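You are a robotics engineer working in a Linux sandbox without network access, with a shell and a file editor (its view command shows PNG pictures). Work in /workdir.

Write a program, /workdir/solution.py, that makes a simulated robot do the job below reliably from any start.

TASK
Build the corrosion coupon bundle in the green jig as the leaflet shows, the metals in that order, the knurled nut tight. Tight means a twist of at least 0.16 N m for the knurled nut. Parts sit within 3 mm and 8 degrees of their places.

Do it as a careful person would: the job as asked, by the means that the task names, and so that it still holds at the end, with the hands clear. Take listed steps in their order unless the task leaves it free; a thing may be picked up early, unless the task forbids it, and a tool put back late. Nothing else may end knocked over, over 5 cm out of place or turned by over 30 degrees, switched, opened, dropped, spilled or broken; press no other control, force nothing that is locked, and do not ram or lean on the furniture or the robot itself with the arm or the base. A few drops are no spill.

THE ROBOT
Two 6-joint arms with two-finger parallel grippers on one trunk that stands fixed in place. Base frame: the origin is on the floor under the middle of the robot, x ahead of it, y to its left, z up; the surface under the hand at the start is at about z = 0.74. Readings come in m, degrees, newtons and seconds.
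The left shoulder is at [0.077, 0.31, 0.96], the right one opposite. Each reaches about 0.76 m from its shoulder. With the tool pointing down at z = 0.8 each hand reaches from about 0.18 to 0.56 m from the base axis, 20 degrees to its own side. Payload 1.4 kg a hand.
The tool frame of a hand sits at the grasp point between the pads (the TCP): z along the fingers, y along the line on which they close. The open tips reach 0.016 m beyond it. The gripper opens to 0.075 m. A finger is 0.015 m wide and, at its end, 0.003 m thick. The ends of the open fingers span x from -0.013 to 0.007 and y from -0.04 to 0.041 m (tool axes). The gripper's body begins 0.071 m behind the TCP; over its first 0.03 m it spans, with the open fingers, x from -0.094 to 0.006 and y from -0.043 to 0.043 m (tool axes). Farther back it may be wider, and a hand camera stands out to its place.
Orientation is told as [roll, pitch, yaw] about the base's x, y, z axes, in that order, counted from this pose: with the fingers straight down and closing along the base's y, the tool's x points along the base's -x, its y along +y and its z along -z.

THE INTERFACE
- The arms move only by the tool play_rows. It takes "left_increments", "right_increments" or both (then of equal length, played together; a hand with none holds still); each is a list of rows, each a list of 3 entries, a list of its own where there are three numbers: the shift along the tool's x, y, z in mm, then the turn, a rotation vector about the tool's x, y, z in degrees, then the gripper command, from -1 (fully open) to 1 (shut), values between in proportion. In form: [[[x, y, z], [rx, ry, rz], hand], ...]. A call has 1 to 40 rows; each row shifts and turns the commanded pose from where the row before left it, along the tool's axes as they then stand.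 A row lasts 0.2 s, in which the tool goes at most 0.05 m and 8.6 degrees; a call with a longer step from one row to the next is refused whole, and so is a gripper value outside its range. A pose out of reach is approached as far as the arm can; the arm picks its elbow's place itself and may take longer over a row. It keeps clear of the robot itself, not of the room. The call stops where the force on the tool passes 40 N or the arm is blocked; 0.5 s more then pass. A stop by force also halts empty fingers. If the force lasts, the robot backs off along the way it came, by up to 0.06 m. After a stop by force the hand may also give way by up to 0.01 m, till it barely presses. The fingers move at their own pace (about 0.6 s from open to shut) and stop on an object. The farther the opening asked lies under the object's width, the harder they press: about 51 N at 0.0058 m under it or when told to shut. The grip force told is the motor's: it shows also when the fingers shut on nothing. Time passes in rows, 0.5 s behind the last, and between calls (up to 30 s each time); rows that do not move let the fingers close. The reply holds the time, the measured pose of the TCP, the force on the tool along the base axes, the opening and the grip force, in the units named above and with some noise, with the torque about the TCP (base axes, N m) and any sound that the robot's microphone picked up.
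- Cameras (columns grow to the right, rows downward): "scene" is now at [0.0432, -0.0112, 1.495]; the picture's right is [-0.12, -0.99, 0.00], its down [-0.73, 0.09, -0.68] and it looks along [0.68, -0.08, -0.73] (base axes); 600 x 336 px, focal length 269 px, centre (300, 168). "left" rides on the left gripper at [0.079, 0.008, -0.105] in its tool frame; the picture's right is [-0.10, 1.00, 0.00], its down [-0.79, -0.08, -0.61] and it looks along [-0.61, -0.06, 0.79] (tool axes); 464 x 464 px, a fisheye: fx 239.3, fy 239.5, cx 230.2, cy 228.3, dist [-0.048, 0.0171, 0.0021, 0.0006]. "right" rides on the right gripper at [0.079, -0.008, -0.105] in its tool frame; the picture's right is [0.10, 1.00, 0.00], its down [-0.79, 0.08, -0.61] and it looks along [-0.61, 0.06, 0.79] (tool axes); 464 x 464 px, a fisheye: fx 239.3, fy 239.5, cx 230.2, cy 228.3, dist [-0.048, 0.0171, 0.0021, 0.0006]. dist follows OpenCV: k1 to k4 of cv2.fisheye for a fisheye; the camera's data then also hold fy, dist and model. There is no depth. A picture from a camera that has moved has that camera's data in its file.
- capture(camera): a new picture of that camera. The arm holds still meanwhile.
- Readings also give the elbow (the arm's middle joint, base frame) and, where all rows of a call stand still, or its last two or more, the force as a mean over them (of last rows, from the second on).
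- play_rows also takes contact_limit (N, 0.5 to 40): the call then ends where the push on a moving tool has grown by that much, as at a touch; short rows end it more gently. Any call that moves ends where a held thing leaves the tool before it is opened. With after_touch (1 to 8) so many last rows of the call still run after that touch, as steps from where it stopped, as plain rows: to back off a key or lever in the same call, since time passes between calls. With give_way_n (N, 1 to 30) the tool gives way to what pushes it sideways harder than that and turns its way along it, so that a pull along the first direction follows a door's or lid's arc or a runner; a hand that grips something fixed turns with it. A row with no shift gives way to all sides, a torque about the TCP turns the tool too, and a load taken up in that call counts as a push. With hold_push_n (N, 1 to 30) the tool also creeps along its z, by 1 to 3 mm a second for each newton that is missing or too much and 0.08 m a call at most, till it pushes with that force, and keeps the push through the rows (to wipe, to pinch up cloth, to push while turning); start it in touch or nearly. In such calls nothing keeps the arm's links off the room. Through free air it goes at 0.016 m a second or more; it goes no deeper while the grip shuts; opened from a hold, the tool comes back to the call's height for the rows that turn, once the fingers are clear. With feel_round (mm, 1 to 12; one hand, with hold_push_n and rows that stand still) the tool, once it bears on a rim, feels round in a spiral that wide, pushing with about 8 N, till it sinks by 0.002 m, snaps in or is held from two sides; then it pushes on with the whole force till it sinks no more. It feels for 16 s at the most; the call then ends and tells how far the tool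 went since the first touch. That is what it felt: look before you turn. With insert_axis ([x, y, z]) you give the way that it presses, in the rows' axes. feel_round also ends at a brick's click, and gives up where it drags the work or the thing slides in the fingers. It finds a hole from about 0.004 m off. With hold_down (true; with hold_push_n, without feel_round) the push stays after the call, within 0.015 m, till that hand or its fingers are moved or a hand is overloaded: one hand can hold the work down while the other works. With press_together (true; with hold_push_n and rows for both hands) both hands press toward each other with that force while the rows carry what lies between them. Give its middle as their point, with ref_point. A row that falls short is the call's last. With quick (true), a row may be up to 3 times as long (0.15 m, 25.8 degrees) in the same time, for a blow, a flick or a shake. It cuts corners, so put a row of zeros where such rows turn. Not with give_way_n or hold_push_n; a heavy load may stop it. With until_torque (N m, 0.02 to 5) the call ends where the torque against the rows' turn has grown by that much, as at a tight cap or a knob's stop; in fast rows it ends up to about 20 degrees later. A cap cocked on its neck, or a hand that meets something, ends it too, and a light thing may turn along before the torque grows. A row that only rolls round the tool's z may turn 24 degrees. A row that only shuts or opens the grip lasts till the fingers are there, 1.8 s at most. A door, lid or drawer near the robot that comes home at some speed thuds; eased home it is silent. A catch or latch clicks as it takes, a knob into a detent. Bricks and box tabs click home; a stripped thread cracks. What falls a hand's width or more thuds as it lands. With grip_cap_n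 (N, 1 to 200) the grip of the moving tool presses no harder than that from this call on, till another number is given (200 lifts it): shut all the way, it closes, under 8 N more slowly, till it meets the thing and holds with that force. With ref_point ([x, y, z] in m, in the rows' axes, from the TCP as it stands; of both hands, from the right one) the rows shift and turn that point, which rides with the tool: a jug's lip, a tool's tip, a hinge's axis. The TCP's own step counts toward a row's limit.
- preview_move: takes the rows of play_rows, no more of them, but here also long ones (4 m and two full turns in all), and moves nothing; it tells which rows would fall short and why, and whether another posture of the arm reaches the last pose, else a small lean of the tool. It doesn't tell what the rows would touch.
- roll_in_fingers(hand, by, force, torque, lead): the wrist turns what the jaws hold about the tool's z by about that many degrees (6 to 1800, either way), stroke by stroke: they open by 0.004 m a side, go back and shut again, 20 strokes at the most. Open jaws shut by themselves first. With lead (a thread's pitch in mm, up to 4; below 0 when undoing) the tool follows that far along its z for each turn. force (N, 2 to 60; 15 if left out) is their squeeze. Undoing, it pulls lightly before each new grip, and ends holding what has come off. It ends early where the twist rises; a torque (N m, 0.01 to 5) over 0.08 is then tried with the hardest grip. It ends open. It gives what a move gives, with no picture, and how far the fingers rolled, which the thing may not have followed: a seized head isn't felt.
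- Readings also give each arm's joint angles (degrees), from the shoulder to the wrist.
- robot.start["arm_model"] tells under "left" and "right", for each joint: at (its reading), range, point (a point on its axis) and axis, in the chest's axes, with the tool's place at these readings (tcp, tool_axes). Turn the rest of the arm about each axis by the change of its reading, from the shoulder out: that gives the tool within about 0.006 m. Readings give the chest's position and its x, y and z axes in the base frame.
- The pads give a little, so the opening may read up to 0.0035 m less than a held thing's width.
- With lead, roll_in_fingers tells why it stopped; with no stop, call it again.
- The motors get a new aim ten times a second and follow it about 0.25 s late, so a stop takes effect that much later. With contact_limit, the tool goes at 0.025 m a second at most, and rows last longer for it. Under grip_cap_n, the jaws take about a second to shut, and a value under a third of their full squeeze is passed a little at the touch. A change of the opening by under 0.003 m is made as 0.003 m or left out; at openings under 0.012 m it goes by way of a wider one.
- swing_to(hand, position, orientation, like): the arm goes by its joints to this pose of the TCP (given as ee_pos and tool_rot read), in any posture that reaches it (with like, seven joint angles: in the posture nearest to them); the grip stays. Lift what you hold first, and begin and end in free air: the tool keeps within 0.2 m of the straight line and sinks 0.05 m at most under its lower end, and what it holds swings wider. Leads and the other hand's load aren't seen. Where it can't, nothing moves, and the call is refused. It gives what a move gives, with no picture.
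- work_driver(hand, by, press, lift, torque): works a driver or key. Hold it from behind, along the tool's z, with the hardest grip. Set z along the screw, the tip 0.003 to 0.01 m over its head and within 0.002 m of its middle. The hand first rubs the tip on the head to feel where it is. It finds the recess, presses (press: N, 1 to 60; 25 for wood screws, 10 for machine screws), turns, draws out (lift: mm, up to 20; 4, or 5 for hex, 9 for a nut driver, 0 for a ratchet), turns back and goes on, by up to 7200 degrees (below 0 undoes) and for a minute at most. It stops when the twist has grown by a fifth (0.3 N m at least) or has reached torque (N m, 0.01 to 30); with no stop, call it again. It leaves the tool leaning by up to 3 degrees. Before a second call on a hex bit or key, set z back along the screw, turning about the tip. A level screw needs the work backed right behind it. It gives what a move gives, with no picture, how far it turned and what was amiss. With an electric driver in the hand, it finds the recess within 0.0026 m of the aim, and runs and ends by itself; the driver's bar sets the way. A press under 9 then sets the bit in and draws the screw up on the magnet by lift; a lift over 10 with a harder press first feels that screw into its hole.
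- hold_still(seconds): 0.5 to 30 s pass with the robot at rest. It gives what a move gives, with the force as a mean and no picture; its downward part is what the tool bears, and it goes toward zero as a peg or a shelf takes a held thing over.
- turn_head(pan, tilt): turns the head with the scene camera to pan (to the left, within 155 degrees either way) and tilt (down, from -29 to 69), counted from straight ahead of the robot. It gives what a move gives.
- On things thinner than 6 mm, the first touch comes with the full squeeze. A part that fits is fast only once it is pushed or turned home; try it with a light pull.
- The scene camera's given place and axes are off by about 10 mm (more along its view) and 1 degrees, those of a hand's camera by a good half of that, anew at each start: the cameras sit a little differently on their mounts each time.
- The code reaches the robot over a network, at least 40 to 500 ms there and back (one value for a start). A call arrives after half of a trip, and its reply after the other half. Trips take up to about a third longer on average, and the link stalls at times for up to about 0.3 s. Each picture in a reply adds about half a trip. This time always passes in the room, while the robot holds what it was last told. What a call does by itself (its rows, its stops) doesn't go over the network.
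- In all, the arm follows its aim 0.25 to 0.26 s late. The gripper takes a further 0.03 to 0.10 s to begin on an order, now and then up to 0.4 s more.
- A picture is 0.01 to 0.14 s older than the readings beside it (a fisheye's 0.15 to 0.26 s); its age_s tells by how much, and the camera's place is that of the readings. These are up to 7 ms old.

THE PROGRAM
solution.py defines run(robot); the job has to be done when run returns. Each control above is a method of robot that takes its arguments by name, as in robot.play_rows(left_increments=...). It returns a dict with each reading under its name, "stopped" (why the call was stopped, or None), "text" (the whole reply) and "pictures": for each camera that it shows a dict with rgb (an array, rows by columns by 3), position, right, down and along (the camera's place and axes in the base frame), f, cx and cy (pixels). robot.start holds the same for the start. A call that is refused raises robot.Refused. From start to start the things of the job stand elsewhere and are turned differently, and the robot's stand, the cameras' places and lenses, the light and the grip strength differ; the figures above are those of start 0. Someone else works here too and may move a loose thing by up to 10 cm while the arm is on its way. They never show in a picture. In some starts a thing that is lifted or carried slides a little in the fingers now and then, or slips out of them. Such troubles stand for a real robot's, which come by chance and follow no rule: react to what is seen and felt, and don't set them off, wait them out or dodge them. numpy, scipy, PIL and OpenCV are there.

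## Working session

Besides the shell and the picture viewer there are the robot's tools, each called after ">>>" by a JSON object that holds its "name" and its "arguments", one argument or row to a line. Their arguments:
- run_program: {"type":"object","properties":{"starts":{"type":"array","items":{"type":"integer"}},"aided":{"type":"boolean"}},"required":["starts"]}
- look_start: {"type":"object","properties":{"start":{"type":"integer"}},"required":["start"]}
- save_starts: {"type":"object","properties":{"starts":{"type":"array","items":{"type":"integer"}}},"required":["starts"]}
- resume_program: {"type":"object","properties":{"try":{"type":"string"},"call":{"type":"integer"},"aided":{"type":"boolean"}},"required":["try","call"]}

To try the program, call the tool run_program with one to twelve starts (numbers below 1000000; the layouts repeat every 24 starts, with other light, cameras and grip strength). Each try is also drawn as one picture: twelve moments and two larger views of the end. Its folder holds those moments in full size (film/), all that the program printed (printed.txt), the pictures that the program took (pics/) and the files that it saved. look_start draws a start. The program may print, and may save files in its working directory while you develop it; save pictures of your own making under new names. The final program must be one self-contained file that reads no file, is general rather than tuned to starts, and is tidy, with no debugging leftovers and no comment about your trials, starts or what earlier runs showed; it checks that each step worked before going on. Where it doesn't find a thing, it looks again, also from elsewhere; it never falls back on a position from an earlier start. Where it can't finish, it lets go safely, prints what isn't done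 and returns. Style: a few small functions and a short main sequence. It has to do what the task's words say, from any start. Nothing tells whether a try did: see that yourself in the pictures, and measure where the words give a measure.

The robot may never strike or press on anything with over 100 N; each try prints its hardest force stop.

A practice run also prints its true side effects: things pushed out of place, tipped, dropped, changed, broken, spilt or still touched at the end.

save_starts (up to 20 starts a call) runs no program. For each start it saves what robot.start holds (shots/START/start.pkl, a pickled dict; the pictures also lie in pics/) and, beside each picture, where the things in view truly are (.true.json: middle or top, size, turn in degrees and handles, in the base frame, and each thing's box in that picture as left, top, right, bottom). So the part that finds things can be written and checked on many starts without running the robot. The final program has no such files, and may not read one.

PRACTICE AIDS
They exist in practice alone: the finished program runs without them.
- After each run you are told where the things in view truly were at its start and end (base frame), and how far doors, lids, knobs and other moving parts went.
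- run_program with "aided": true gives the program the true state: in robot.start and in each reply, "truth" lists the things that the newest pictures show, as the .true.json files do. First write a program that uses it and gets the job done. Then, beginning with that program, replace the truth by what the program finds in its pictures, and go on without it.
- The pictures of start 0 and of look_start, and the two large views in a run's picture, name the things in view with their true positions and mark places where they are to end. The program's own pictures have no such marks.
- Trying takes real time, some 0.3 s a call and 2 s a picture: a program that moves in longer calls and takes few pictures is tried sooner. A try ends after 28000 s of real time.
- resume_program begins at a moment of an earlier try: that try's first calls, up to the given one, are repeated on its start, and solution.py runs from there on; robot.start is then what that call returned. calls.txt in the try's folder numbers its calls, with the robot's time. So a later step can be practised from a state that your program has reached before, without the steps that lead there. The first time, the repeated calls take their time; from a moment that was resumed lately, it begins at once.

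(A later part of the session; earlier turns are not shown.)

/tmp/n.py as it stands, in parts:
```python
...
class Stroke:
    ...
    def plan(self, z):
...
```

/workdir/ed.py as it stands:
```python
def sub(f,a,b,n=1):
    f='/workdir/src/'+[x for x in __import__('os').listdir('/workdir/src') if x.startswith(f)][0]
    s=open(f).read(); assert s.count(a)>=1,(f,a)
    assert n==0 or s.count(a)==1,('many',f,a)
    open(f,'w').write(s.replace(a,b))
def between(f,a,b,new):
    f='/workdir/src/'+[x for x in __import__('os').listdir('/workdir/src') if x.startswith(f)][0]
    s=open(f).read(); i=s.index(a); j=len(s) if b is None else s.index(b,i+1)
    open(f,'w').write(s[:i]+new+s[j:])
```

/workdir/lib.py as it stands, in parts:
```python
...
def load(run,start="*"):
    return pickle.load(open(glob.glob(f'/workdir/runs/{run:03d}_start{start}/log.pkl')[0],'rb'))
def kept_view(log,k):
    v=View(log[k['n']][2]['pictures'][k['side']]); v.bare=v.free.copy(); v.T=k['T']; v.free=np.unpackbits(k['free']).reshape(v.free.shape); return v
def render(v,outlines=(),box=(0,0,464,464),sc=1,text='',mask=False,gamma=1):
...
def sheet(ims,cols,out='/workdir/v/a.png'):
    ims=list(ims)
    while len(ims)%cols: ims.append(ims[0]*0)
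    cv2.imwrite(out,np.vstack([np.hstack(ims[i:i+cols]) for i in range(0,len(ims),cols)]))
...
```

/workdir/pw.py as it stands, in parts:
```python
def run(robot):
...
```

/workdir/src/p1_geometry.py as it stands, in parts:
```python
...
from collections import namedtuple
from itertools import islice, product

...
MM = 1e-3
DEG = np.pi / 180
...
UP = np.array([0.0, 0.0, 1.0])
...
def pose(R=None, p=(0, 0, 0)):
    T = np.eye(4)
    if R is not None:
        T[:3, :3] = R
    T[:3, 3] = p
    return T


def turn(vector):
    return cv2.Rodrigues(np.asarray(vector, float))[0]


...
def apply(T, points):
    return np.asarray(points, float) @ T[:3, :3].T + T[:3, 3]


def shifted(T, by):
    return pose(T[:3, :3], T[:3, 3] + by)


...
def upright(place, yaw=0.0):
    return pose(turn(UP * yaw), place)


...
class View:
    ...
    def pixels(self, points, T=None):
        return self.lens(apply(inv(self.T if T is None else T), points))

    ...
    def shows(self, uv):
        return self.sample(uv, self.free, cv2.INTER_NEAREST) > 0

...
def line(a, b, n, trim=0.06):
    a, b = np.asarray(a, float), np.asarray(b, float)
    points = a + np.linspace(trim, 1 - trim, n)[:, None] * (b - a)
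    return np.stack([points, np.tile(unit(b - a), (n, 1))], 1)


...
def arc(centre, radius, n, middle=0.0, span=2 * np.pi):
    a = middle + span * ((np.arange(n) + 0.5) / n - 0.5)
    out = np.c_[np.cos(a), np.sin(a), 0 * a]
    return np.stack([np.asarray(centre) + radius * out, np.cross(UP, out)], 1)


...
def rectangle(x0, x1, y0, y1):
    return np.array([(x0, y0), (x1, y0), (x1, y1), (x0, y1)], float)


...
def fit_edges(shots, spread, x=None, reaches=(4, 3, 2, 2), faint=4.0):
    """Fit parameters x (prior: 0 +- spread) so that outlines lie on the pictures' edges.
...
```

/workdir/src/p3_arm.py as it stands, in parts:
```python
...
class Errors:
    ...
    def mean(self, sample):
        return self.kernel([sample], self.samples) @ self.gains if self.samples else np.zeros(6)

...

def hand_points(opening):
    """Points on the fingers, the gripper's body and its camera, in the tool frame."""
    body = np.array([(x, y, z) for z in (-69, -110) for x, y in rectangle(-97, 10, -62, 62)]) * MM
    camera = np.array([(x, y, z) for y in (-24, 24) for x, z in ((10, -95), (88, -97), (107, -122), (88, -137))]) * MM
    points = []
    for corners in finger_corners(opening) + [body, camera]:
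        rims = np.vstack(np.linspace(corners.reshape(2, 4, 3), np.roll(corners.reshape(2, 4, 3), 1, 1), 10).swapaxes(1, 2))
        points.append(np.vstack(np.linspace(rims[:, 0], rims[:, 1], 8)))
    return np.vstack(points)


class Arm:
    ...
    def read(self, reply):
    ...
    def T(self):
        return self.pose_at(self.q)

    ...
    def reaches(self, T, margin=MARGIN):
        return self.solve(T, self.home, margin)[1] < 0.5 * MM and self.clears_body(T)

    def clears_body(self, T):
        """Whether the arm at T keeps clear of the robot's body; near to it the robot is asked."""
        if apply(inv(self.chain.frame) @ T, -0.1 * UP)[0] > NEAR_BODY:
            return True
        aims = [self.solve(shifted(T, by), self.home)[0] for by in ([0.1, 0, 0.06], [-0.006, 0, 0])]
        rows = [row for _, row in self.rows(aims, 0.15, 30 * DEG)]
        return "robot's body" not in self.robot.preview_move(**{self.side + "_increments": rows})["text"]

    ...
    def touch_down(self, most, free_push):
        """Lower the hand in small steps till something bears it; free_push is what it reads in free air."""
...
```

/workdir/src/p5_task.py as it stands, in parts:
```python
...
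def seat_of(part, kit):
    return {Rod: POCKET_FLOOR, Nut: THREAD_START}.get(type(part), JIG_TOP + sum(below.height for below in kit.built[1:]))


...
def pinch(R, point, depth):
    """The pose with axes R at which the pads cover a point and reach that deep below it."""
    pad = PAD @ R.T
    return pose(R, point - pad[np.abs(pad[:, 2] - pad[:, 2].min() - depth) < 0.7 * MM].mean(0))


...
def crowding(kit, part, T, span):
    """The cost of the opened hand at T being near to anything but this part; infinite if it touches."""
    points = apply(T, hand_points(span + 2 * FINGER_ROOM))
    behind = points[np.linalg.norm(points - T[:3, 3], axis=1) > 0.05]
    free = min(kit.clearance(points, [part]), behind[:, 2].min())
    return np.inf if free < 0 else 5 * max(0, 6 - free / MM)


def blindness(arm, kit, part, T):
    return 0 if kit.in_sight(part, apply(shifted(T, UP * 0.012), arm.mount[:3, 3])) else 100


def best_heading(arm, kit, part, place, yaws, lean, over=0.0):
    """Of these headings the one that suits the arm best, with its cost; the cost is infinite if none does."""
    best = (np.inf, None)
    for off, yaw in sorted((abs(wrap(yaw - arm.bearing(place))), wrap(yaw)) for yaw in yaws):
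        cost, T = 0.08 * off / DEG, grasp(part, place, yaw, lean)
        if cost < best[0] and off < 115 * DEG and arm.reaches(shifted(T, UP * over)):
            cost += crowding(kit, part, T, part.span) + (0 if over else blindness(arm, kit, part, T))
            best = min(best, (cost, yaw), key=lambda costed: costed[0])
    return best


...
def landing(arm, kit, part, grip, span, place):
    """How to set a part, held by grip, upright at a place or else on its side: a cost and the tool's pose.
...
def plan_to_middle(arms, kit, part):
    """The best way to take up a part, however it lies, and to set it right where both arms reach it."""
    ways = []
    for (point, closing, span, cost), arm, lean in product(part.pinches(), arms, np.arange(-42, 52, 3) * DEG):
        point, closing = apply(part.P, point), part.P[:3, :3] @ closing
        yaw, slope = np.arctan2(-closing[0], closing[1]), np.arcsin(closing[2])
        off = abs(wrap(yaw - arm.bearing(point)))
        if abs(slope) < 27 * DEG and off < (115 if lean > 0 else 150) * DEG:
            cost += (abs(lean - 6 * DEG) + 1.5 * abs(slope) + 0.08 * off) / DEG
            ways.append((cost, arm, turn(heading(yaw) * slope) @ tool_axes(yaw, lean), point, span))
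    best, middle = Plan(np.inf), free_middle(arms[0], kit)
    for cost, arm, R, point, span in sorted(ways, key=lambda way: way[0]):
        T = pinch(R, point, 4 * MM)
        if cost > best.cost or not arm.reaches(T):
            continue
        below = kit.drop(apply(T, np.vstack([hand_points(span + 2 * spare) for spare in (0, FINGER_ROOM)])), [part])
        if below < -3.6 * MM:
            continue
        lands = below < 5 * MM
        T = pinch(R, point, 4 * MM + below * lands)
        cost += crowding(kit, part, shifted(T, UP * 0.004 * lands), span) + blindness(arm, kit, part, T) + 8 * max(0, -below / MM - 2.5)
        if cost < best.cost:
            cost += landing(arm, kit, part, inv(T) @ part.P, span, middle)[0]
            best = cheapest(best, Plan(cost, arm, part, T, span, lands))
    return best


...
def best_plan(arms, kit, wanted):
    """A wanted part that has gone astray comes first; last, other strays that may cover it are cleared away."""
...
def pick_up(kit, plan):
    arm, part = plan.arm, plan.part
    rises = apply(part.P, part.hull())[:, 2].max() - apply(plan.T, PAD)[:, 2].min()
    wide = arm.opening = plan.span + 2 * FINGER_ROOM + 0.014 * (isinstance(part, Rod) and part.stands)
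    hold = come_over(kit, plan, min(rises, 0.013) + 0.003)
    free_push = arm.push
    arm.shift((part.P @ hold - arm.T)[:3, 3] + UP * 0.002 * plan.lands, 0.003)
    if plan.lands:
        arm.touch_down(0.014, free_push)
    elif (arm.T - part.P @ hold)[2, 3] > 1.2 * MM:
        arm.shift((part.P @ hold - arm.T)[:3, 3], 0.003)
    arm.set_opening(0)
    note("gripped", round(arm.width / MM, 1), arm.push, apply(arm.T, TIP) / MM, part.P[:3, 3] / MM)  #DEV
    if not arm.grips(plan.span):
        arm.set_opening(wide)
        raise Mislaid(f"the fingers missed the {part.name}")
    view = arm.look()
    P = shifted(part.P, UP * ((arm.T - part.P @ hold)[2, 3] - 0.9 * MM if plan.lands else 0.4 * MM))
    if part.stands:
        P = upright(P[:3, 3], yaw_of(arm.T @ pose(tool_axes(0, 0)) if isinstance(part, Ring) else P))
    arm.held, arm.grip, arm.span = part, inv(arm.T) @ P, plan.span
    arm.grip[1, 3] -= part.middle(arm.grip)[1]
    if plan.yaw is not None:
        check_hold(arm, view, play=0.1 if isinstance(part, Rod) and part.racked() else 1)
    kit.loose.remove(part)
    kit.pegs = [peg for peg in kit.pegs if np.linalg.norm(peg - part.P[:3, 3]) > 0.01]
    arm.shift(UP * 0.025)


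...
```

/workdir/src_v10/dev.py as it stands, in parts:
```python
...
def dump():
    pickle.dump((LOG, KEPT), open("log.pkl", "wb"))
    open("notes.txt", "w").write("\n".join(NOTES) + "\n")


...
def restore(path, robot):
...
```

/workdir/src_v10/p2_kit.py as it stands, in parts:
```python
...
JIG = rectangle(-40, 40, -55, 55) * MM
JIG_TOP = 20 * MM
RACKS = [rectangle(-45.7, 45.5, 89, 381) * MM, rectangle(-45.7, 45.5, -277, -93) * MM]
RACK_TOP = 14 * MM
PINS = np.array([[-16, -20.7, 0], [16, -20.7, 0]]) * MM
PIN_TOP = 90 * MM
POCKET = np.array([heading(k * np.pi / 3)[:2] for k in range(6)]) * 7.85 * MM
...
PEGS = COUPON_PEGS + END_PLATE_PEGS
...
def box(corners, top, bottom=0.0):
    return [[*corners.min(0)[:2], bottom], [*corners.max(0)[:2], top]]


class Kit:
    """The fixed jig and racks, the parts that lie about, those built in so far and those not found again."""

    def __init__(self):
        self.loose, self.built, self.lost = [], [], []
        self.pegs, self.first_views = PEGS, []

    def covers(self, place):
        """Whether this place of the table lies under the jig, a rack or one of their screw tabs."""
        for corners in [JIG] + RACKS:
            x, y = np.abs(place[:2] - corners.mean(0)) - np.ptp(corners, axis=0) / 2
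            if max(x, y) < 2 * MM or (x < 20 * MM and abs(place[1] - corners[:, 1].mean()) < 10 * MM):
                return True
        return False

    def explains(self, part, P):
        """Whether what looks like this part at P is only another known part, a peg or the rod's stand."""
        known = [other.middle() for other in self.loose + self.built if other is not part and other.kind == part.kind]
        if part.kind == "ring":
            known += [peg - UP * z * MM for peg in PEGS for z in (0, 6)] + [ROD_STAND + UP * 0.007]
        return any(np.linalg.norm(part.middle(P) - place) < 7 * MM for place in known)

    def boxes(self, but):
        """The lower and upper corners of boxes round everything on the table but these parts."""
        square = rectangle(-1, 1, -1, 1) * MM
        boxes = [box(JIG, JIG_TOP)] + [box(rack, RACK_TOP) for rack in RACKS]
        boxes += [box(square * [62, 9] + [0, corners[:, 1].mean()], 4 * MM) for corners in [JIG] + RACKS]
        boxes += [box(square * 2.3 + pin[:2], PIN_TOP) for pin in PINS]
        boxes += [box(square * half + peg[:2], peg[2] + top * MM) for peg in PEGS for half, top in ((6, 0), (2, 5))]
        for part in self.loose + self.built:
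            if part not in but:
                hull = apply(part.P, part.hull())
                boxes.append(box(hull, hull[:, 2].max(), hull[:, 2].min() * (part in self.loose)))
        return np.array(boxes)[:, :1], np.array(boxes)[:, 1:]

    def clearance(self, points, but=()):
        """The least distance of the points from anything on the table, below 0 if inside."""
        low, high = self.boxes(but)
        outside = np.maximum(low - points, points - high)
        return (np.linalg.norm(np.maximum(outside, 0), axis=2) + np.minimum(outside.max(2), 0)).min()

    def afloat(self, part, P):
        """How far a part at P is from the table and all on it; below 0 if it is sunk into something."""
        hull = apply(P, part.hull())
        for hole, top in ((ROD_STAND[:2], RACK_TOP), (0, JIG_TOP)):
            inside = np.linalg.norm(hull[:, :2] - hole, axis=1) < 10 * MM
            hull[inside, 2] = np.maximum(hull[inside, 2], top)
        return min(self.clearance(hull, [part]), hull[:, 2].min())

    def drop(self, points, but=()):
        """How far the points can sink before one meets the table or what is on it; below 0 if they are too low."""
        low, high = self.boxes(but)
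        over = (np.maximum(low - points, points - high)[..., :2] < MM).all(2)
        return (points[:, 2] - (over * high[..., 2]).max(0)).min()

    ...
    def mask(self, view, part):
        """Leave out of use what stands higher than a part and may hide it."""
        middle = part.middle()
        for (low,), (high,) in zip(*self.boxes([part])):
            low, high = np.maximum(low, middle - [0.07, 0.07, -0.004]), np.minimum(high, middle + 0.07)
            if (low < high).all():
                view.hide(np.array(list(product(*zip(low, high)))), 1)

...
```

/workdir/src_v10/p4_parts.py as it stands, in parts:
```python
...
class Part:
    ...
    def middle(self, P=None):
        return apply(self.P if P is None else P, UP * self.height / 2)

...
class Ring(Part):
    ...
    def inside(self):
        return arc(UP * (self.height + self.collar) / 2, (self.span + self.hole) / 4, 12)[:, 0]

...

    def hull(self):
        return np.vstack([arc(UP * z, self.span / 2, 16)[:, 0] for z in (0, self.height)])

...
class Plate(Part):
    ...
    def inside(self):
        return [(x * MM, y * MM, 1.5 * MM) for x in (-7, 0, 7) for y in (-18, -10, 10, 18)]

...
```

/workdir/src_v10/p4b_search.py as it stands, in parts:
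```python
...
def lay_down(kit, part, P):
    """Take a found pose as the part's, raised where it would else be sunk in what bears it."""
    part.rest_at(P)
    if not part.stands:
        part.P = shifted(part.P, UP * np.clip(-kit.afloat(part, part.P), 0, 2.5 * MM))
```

```bash
cd /workdir && export OMP_NUM_THREADS=1 && python - <<'E'
from ed import *
sub('p3_','[-0.006, 0, 0])]','[-0.008, 0, -0.01])]')
sub('p5_','''    if plan.lands:
        arm.touch_down(0.014, free_push)
    elif (arm.T - part.P @ hold)[2, 3] > 1.2 * MM:''','''    landed = plan.lands and arm.touch_down(0.014, free_push)
    if not plan.lands and (arm.T - part.P @ hold)[2, 3] > 1.2 * MM:''')
sub('p5_','- 0.9 * MM if plan.lands else','- 0.9 * MM if landed else')
E
cat fp.py; cat dropset.py | head -30; python fp.py 035_184 486,488,490,507,509,512 3 1.2 0,0,464,340
```

```text
# fp.py RUN_START a:b cols scale [box]: sheet of a final run's pictures
import sys,glob,json,cv2,numpy as np
d='runs/'+sys.argv[1].replace('_','_start'); fs=sorted(glob.glob(d+'/pics/*.png'))
if len(sys.argv)==2:
    for f in fs:
        j=json.load(open(f[:-3]+'json')); p=np.array(j['position']); a=np.array(j['along'])
        print(f.split('/')[-1][:-4].replace('_left','L').replace('_right','R'),'%d,%d,%d'%tuple(p*1000-[0,0,740]),end=' | ')
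    sys.exit()
s=sys.argv[2]; ns=range(*map(int,s.split(':'))) if ':' in s else list(map(int,s.split(',')))
cols,sc=int(sys.argv[3]),float(sys.argv[4]); box=list(map(int,sys.argv[5].split(','))) if len(sys.argv)>5 else [0,0,464,464]
ims=[]
for f in fs:
    n=int(f.split('/')[-1].split('_')[0])
    if n in ns and 'scene' not in f:
        im=cv2.resize(cv2.imread(f)[box[1]:box[3],box[0]:box[2]],None,fx=sc,fy=sc,interpolation=cv2.INTER_CUBIC if sc>1 else cv2.INTER_AREA)
        cv2.putText(im,f.split('/')[-1][:-4],(4,14),0,0.5,(0,255,255),1); ims.append(im)
while len(ims)%cols: ims.append(ims[0]*0)
cv2.imwrite('v/a.png',np.vstack([np.hstack(ims[i:i+cols]) for i in range(0,len(ims),cols)]))
from lib import *
import re
def vec(s): return np.array([float(x) for x in s.split()])
cases=[]
for d in sorted(glob.glob('runs/019_start*')):
    s=int(d.split('start')[1]); log,kept=load(19,s)
    L=open(d+'/notes.txt').read().splitlines()
    rod=[t for t in log[15][2]['truth']+log[0][2]['truth'] if t['name']=='tie rod'][0]
    jig=np.array([0.505,round((rod['centre'][1]+0.125)/0.05)*0.05,0.74])
    K={k['n']:k for k in kept}
    def things(a,b):
        out={}
        for n in range(a,b+1):
            if log[n][0]=='capture':
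                for t in log[n][2].get('truth') or []: out[(t['name'],tuple(t['centre']))]=t
        return out
    drops=[]
    for l in L:
        if not l.startswith('['): continue
        n=int(l[1:l.index(']')])
        if 'REF' in l: ref=n
        if 'TROUBLE' in l or 'LOST' in l or 'GONE' in l: print(s,l[:150])
        if 'DROPPED' in l:
            m=re.search(r'DROPPED (.*?) \[(.*?)\] \[(.*?)\]',l); drops.append(dict(s=s,n=n,name=m[1],where=vec(m[2]),origin=vec(m[3]),views=[]))
        if 'VIEW' in l: drops[-1]['views'].append(n)
    refs=[k['n'] for k in kept if 13<k['n']<=ref]
    for c in drops:
        if not c['views']: continue
        before=things(0,c['n']); after=things(c['n'],c['views'][-1])
        new=[t for k,t in after.items() if t['name']==c['name'] and all(b[0]!=k[0] or np.linalg.norm(np.subtract(b[1],k[1]))>0.0025 for b in things(0,c['n']-8))]
```

View /workdir/v/a.png

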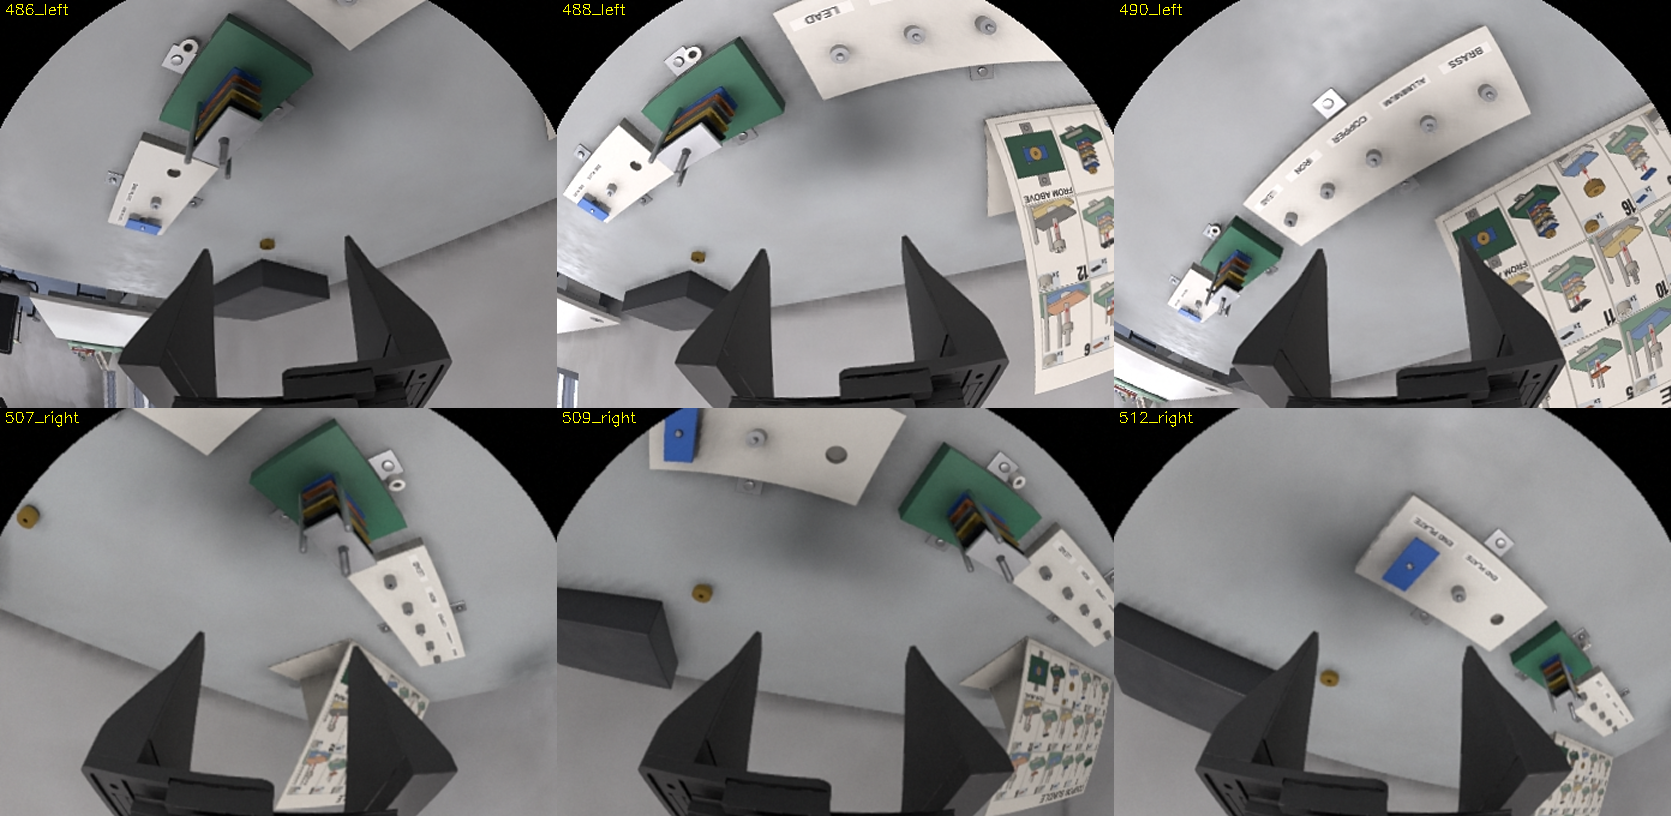

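```bash
cd /workdir && export OMP_NUM_THREADS=1 && python fp.py 035_184 486,488,507,509 4 1 0,0,464,100 >/dev/null; cat > tab.py <<'E'
from lib import *
V=[]
for d in sorted(glob.glob('runs/034_start*'))[:4]:
    log,kept=pickle.load(open(d+'/log.pkl','rb'))
    for k in kept[8:]:
        if np.linalg.norm(k['T'][:3,3]-[-0.05,0,0])<0.24:
            v=kept_view(log,k)
            if v.shows(v.pixels(np.array([[-0.062,0.01,0],[-0.062,-0.01,0]]))).all(): V.append(v)
V=V[::max(1,len(V)//60)]; print(len(V))
def o(x):
    a,b,c,z=np.array([-62,-9,9,2])*MM+x
    return np.vstack([line([a,b,z],[a,c,z],10),line([a,c,z],[-0.045,c,z],8),line([-0.045,b,z],[a,b,z],8)])
print(np.array([-62,-9,9,2])+fit_edges([(v,o) for v in V],np.ones(4)*2*MM,reaches=(4,3,2,2))[0]/MM)
def o2(x):
    a,z,r=np.array([-52,4,3.5])*MM+x
    return arc([a,0,z],r,16)
print(np.array([-52,4,3.5])+fit_edges([(v,o2) for v in V],np.ones(3)*1.5*MM,reaches=(3,2,2))[0]/MM)
low=sorted(V,key=lambda v:np.linalg.norm(v.T[:3,3]-[-0.05,0,0]))[:6]+sorted(V,key=lambda v:(v.T[2,3]/np.linalg.norm(v.T[:3,3]-[-0.05,0,0])))[:2]
ims=[]
for v in low:
    c=v.pixels(np.array([-0.052,0,0.002])).round().astype(int); ims.append(render(v,[],(c[0]-25,c[1]-25,c[0]+25,c[1]+25),6,str(np.round(v.T[:3,3]/MM))))
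for f,c in (('486_left',(150,45)),('488_left',(106,48)),('507_right',(325,55)),('509_right',(378,55))):
    im=cv2.imread(f'runs/035_start184/pics/{f}.png')[c[1]-25:c[1]+25,c[0]-25:c[0]+25]; ims.append(cv2.resize(im,None,fx=6,fy=6,interpolation=cv2.INTER_CUBIC))
sheet(ims,4)
E
python tab.py
```

```text
64
[-61.3 -11.5  11.6   2.2]
[-52.    4.6   4.4]
```

View /workdir/v/a.png

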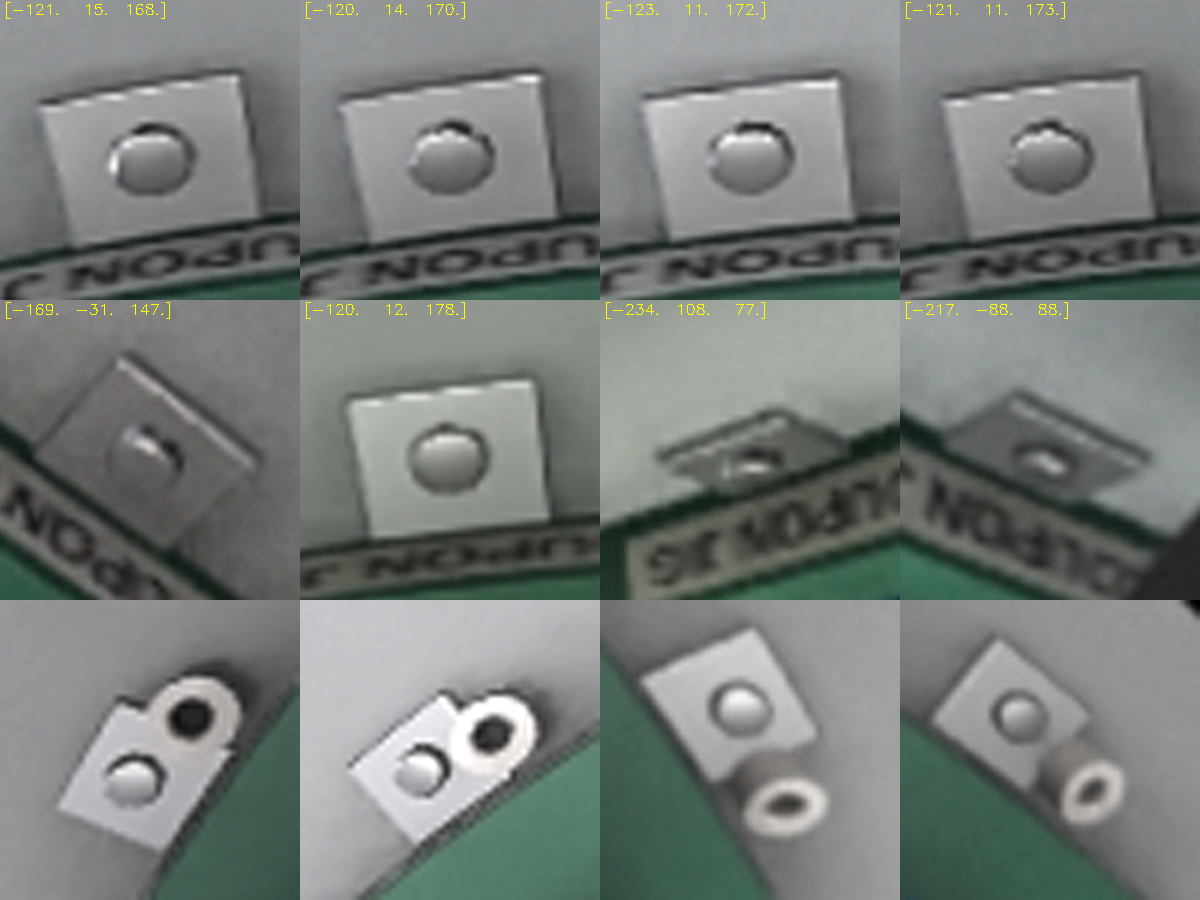

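```bash
cd /workdir && export OMP_NUM_THREADS=1 && python - <<'E'
from ed import *
sub('p2_','''        boxes += [box(square * [62, 9] + [0, corners[:, 1].mean()], 4 * MM) for corners in [JIG] + RACKS]
''','''        boxes += [box(square * half + screw, top * MM) for screw in SCREWS for half, top in (((10, 12), 2.5), (3.5, 5))]
''')
sub('p2_','''RACK_TOP = 14 * MM
''','''RACK_TOP = 14 * MM
SCREWS = [np.array([side * (block[:, 0].max() + 12 * MM), block[:, 1].mean()]) for block in [JIG] + RACKS for side in (-1, 1)]
''')
between('p2_','        for corners in [JIG] + RACKS:\n            x, y = np.abs','    def explains','''        on_tab = any(np.abs(place[:2] - screw).max() < 10 * MM for screw in SCREWS)
        return on_tab or any((np.abs(place[:2] - block.mean(0)) < np.ptp(block, axis=0) / 2 + 2 * MM).all() for block in [JIG] + RACKS)

''')
sub('p5_','''        if cost < best[0] and off < 115 * DEG and arm.reaches(shifted(T, UP * over)):
            cost += crowding(kit, part, T, part.span) + (0 if over else blindness(arm, kit, part, T))
            best = min(best, (cost, yaw), key=lambda costed: costed[0])
''','''        if cost < best[0] and off < 115 * DEG:
            cost += crowding(kit, part, T, part.span) + (0 if over else blindness(arm, kit, part, T))
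            if cost < best[0] and arm.reaches(shifted(T, UP * over)):
                best = (cost, yaw)
''')
sub('p5_','''        T = pinch(R, point, 4 * MM)
        if cost > best.cost or not arm.reaches(T):
            continue
''','''        if cost > best.cost:
            break
        T = pinch(R, point, 4 * MM)
''')
sub('p5_','''        if cost < best.cost:
            cost += landing(''','''        if cost < best.cost and arm.reaches(T):
            cost += landing(''')
E
cat > tab2.py <<'E'
from lib import *
for sc in SCREWS:
    V=[]; c=np.r_[sc,0]
    for d in sorted(glob.glob('runs/034_start*'))[:2]:
        log,kept=pickle.load(open(d+'/log.pkl','rb'))
        for k in kept[8:]:
            if np.linalg.norm(k['T'][:3,3]-c)<0.26:
                v=kept_view(log,k)
                if v.shows(v.pixels(c)) and Kit().clearance(np.linspace(c+UP*0.006,v.T[:3,3],40)[1:])>0: V.append(v)
    V=V[::max(1,len(V)//30)]
    if V:
        x,_,s=fit_edges([(v,lambda x:arc(c+x[:3]+UP*0.0045,0.0044,16)) for v in V],np.array([2,2,0.5])*MM,reaches=(4,3,2,2)); print(sc/MM,len(V),x/MM,round(s,2))
E
python tab2.py
cat > cov.py <<'E'
# which resting poses of a ring near the kit have a plan? cov.py layout built n seed [Nut]
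from lib import *
import sys,time
best=pickle.load(open('firstcp.pkl','rb'))
k,built,N,seed=map(int,sys.argv[1:5]); kind=Nut if 'Nut' in sys.argv else Spacer
def setup():
    arms,kit,steps,w=restore(best[k][0],None)
    for part in steps[:built]:
        if isinstance(part,type): part=[p for p in kit.loose if isinstance(p,Spacer)][0]
        kit.loose.remove(part); part.P=upright(UP*seat_of(part,kit),0); kit.built.append(part)
    sp=[p for p in kit.loose if isinstance(p,kind)][0]
    kit.loose=[p for p in kit.loose if p is sp or not isinstance(p,Ring)]
    return arms,kit,sp
def one(n):
    arms,kit,sp=setup(); r=np.random.default_rng([seed,n])
    while True:
        xy=r.uniform([-0.085,-0.14],[0.085,0.14]); lying=r.random()<0.3
        R=turn(UP*r.uniform(0,6.3))@turn([0,np.pi/2*lying,0]); P=pose(R,np.r_[xy,0.2]-sp.middle(pose(R)))
        hull=apply(P,sp.hull()); d=kit.drop(hull,[sp]); P=shifted(P,-UP*d)
        if abs(kit.drop(np.array([np.r_[xy,hull[:,2].min()]]),[sp])-d)<3*MM: break
    lay_down(kit,sp,P); sp.astray=True; t=time.time(); out=[]
    start=sp.middle()/MM
    for _ in range(4):
        plan=best_plan(arms,kit,kind)
        if plan is None: out.append('none'); break
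        if plan.pull is None: out.append('blind' if blindness(plan.arm,kit,sp,plan.T) else 'ok'); break
        out.append('move'); P=shifted(sp.P,plan.pull+UP*0.03); lay_down(kit,sp,shifted(P,-UP*kit.drop(apply(P,sp.hull()),[sp])))
    return start,lying,out,time.time()-t
if __name__=='__main__':
    from multiprocessing import Pool
    import collections
    with Pool(2) as p: R=p.map(one,range(N),1)
    print(collections.Counter((r[1],*r[2]) for r in R),'time',np.round(np.percentile([r[3] for r in R],[50,90,100])))
    im=np.full((600,900,3),255,np.uint8); px=lambda p:(int(450-p[1]*3),int(300-p[0]*3))
    arms,kit,sp=setup()
    for (lo,),(hi,) in zip(*kit.boxes([sp])): cv2.rectangle(im,px(lo/MM),px(hi/MM),(120,120,120),1)
    for p,lying,out,_ in R:
        c={'ok':(0,160,0),'blind':(0,200,255),'none':(0,0,255),'move':(255,0,255)}[out[-1]]
        (cv2.circle(im,px(p),7,c,-1) if not lying else cv2.rectangle(im,px(p-2),px(p+2),c,-1))
        if len(out)>1: cv2.circle(im,px(p),11,(255,0,0),1)
    cv2.imwrite('v/a.png',im); pickle.dump(R,open('cov.pkl','wb'))
E
timeout 560 python cov.py 16 6 150 0
```

```text
[-52.   0.] 31 [ 0.1  0.1 -0. ] 0.96
[52.  0.] 56 [0.5 0.  0.4] 0.32
[-57.5 235. ] 22 [-0.9 -0.3  0.7] 0.83
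[ 57.5 235. ] 28 [ 0.8 -0.1  0.1] 0.67
[ -57.5 -185. ] 26 [-0.5 -0.2  0.5] 0.91
[  57.5 -185. ] 27 [ 0.3 -0.3 -0. ] 0.61
```

View /workdir/v/a.png

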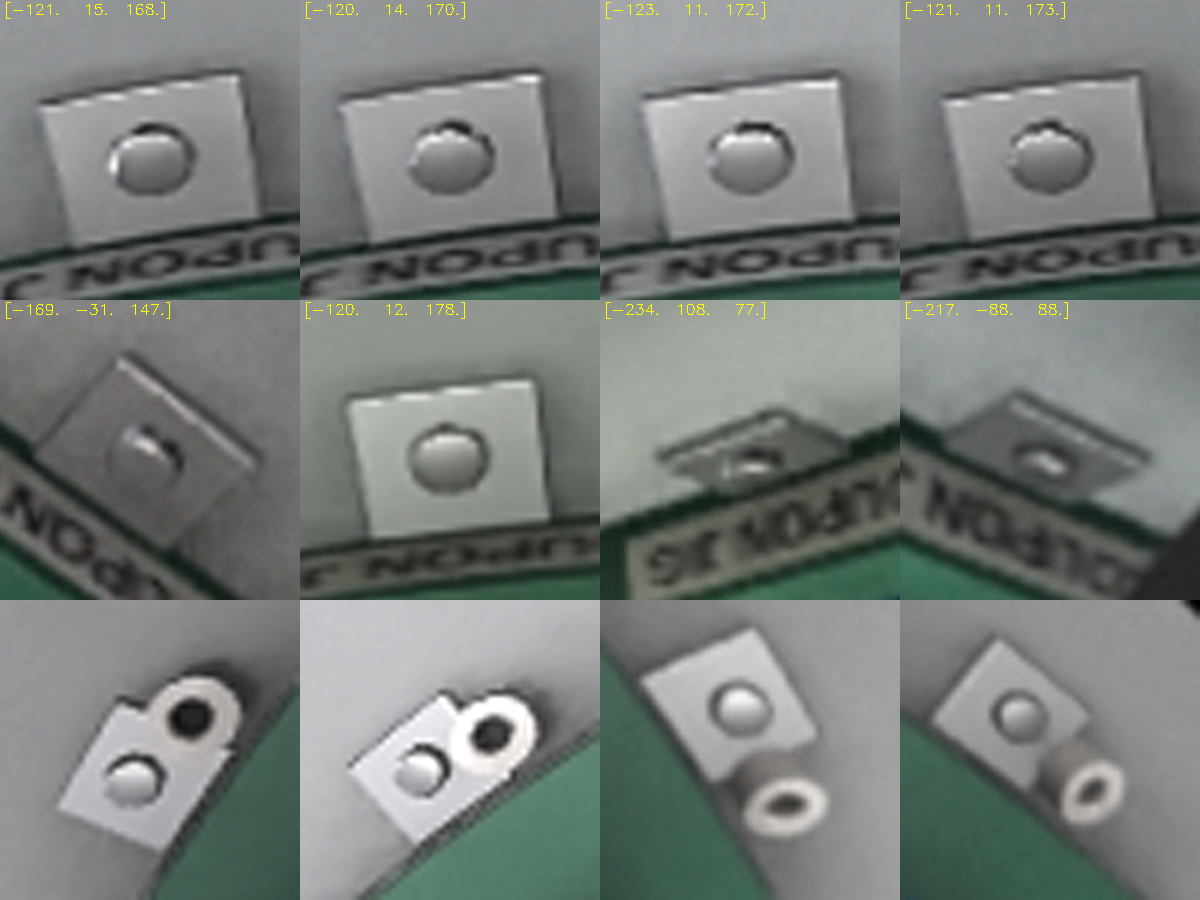

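```bash
cd /workdir && export OMP_NUM_THREADS=1 && pkill -f cov.py; cat > prof.py <<'E'
import sys,cProfile,pstats
sys.argv=['cov.py','16','6','5','0']
exec(open('cov.py').read().split("if __name__")[0])
cProfile.run('print([one(n) for n in range(4)])','/tmp/p.out')
pstats.Stats('/tmp/p.out').sort_stats('cumtime').print_stats(16)
E
timeout 300 python prof.py | cut -c1-150 | grep -v '^$' | head -30
```

```text
[(array([ 23.3, -64.5,   6.9]), True, ['none'], 20.7726891040802), (array([66.3, 16. ,  4. ]), False, ['ok'], 46.5401132106781), (array([-71.3, -27.3,
Thu Dec 31 18:21:43 2026    /tmp/p.out
         41029959 function calls (40989373 primitive calls) in 85.920 seconds
   Ordered by: cumulative time
   List reduced from 286 to 16 due to restriction <16>
   ncalls  tottime  percall  cumtime  percall filename:lineno(function)
        1    0.000    0.000   85.920   85.920 {built-in method builtins.exec}
        1    0.000    0.000   85.920   85.920 <string>:1(<module>)
        4    0.001    0.000   85.919   21.480 <string>:14(one)
        4    0.000    0.000   85.843   21.461 solution.py:1393(best_plan)
        7    0.000    0.000   85.843   12.263 solution.py:1400(<genexpr>)
  35716/4    0.005    0.000   85.843   21.461 {built-in method builtins.next}
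       21    0.000    0.000   85.843    4.088 solution.py:1399(<genexpr>)
        3    0.118    0.039   55.106   18.369 solution.py:1350(plan_to_middle)
     1678   14.483    0.009   34.017    0.020 solution.py:371(drop)
     2764    3.998    0.001   32.261    0.012 solution.py:357(clearance)
     4442    0.803    0.000   27.502    0.006 solution.py:344(boxes)
        5    0.002    0.000   27.100    5.420 solution.py:1307(plan_to_jig)
       69    0.019    0.000   27.097    0.393 solution.py:1295(best_heading)
     1178    0.107    0.000   24.226    0.021 solution.py:1283(crowding)
   846139   21.391    0.000   21.391    0.000 {method 'reduce' of 'numpy.ufunc' objects}
    31094    0.250    0.000   12.295    0.000 solution.py:890(hull)
```

```bash
cd /workdir && export OMP_NUM_THREADS=1 && python - <<'E'
from ed import *
sub('p1_','from itertools import','from functools import cache\nfrom itertools import')
sub('p3_','def hand_points(opening):','@cache\ndef hand_points(opening):')
sub('p4_','    def hull(self):','    @cache\n    def hull(self):',0)
between('p2_','        boxes += [box(square * half + screw','    def afloat(','''XX''')
between('p2_','    def boxes(self, but):','    def afloat(','''    def boxes(self, but):
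        """The lower and upper corners of boxes round everything on the table but these parts."""
        hulls = [(apply(part.P, part.hull()), part in self.loose) for part in self.loose + self.built if part not in but]
        return np.array(FIXED_BOXES + [box(hull, hull[:, 2].max(), hull[:, 2].min() * loose) for hull, loose in hulls])

    def outside(self, points, but):
        """By axis, box and point, how far that point lies outside that box; and the boxes' tops."""
        (low, high), points = self.boxes(but).transpose(1, 2, 0).copy()[..., None], np.transpose(points).copy()[:, None]
        return np.maximum(low - points, points - high), high[2]

    def clearance(self, points, but=()):
        """The least distance of the points from anything on the table, below 0 if inside."""
        outside = self.outside(points, but)[0]
        return min(outside.max(0).min(), 0) + np.sqrt((np.maximum(outside, 0) ** 2).sum(0).min())

''')
sub('p2_','''        low, high = self.boxes(but)
        over = (np.maximum(low - points, points - high)[..., :2] < MM).all(2)
        return (points[:, 2] - (over * high[..., 2]).max(0)).min()
''','''        outside, tops = self.outside(points, but)
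        return (points[:, 2] - (tops * (outside[:2].max(0) < MM)).max(0)).min()
''')
sub('p2_','for (low,), (high,) in zip(*self.boxes([part])):','for low, high in self.boxes([part]):')
sub('p2_','''    return [[*corners.min(0)[:2], bottom], [*corners.max(0)[:2], top]]
''','''    return [[*corners.min(0)[:2], bottom], [*corners.max(0)[:2], top]]


SQUARE = rectangle(-1, 1, -1, 1) * MM
FIXED_BOXES = [box(JIG, JIG_TOP), *(box(rack, RACK_TOP) for rack in RACKS),
               *(box(SQUARE * half + screw, top * MM) for screw in SCREWS for half, top in (((10, 12), 2.5), (3.5, 5))),
               *(box(SQUARE * 2.3 + pin[:2], PIN_TOP) for pin in PINS),
               *(box(SQUARE * half + peg[:2], peg[2] + top * MM) for peg in PEGS for half, top in ((6, 0), (2, 5)))]
''')
E
sed -i 's/for (lo,),(hi,) in zip(\*kit.boxes(\[sp\]))/for lo,hi in kit.boxes([sp])/' cov.py; sed -n '24,100p' src/p2_kit.py | grep -n XX; timeout 300 python prof.py | cut -c1-150 | grep -v '^$' | head -22
```

```text
[(array([ 23.3, -64.5,   6.9]), True, ['none'], 3.473719835281372), (array([66.3, 16. ,  4. ]), False, ['ok'], 13.22421383857727), (array([-71.3, -27.
Thu Dec 31 18:22:33 2026    /tmp/p.out
         9407240 function calls (9371190 primitive calls) in 24.733 seconds
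   Ordered by: cumulative time
   List reduced from 286 to 16 due to restriction <16>
   ncalls  tottime  percall  cumtime  percall filename:lineno(function)
        1    0.000    0.000   24.733   24.733 {built-in method builtins.exec}
        1    0.000    0.000   24.733   24.733 <string>:1(<module>)
        4    0.001    0.000   24.733    6.183 <string>:14(one)
        4    0.000    0.000   24.692    6.173 solution.py:1400(best_plan)
        7    0.000    0.000   24.692    3.527 solution.py:1407(<genexpr>)
  35716/4    0.006    0.000   24.692    6.173 {built-in method builtins.next}
       21    0.000    0.000   24.692    1.176 solution.py:1406(<genexpr>)
        3    0.782    0.261   14.932    4.977 solution.py:1357(plan_to_middle)
      744    0.003    0.000   12.169    0.016 solution.py:604(reaches)
      744    0.021    0.000   12.164    0.016 solution.py:597(solve)
     2232    0.343    0.000   10.450    0.005 solution.py:470(inverse)
        5    0.001    0.000    9.511    1.902 solution.py:1314(plan_to_jig)
       69    0.013    0.000    9.508    0.138 solution.py:1302(best_heading)
     4442    6.486    0.001    7.987    0.002 solution.py:357(outside)
     1678    0.435    0.000    6.652    0.004 solution.py:375(drop)
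```

```bash
cd /workdir && export OMP_NUM_THREADS=1 && timeout 570 python cov.py 16 6 200 0
```

```text
Counter({(False, 'ok'): 135, (True, 'ok'): 46, (True, 'none'): 12, (False, 'none'): 4, (False, 'blind'): 2, (True, 'move', 'ok'): 1}) time [ 2. 15. 31.]
```

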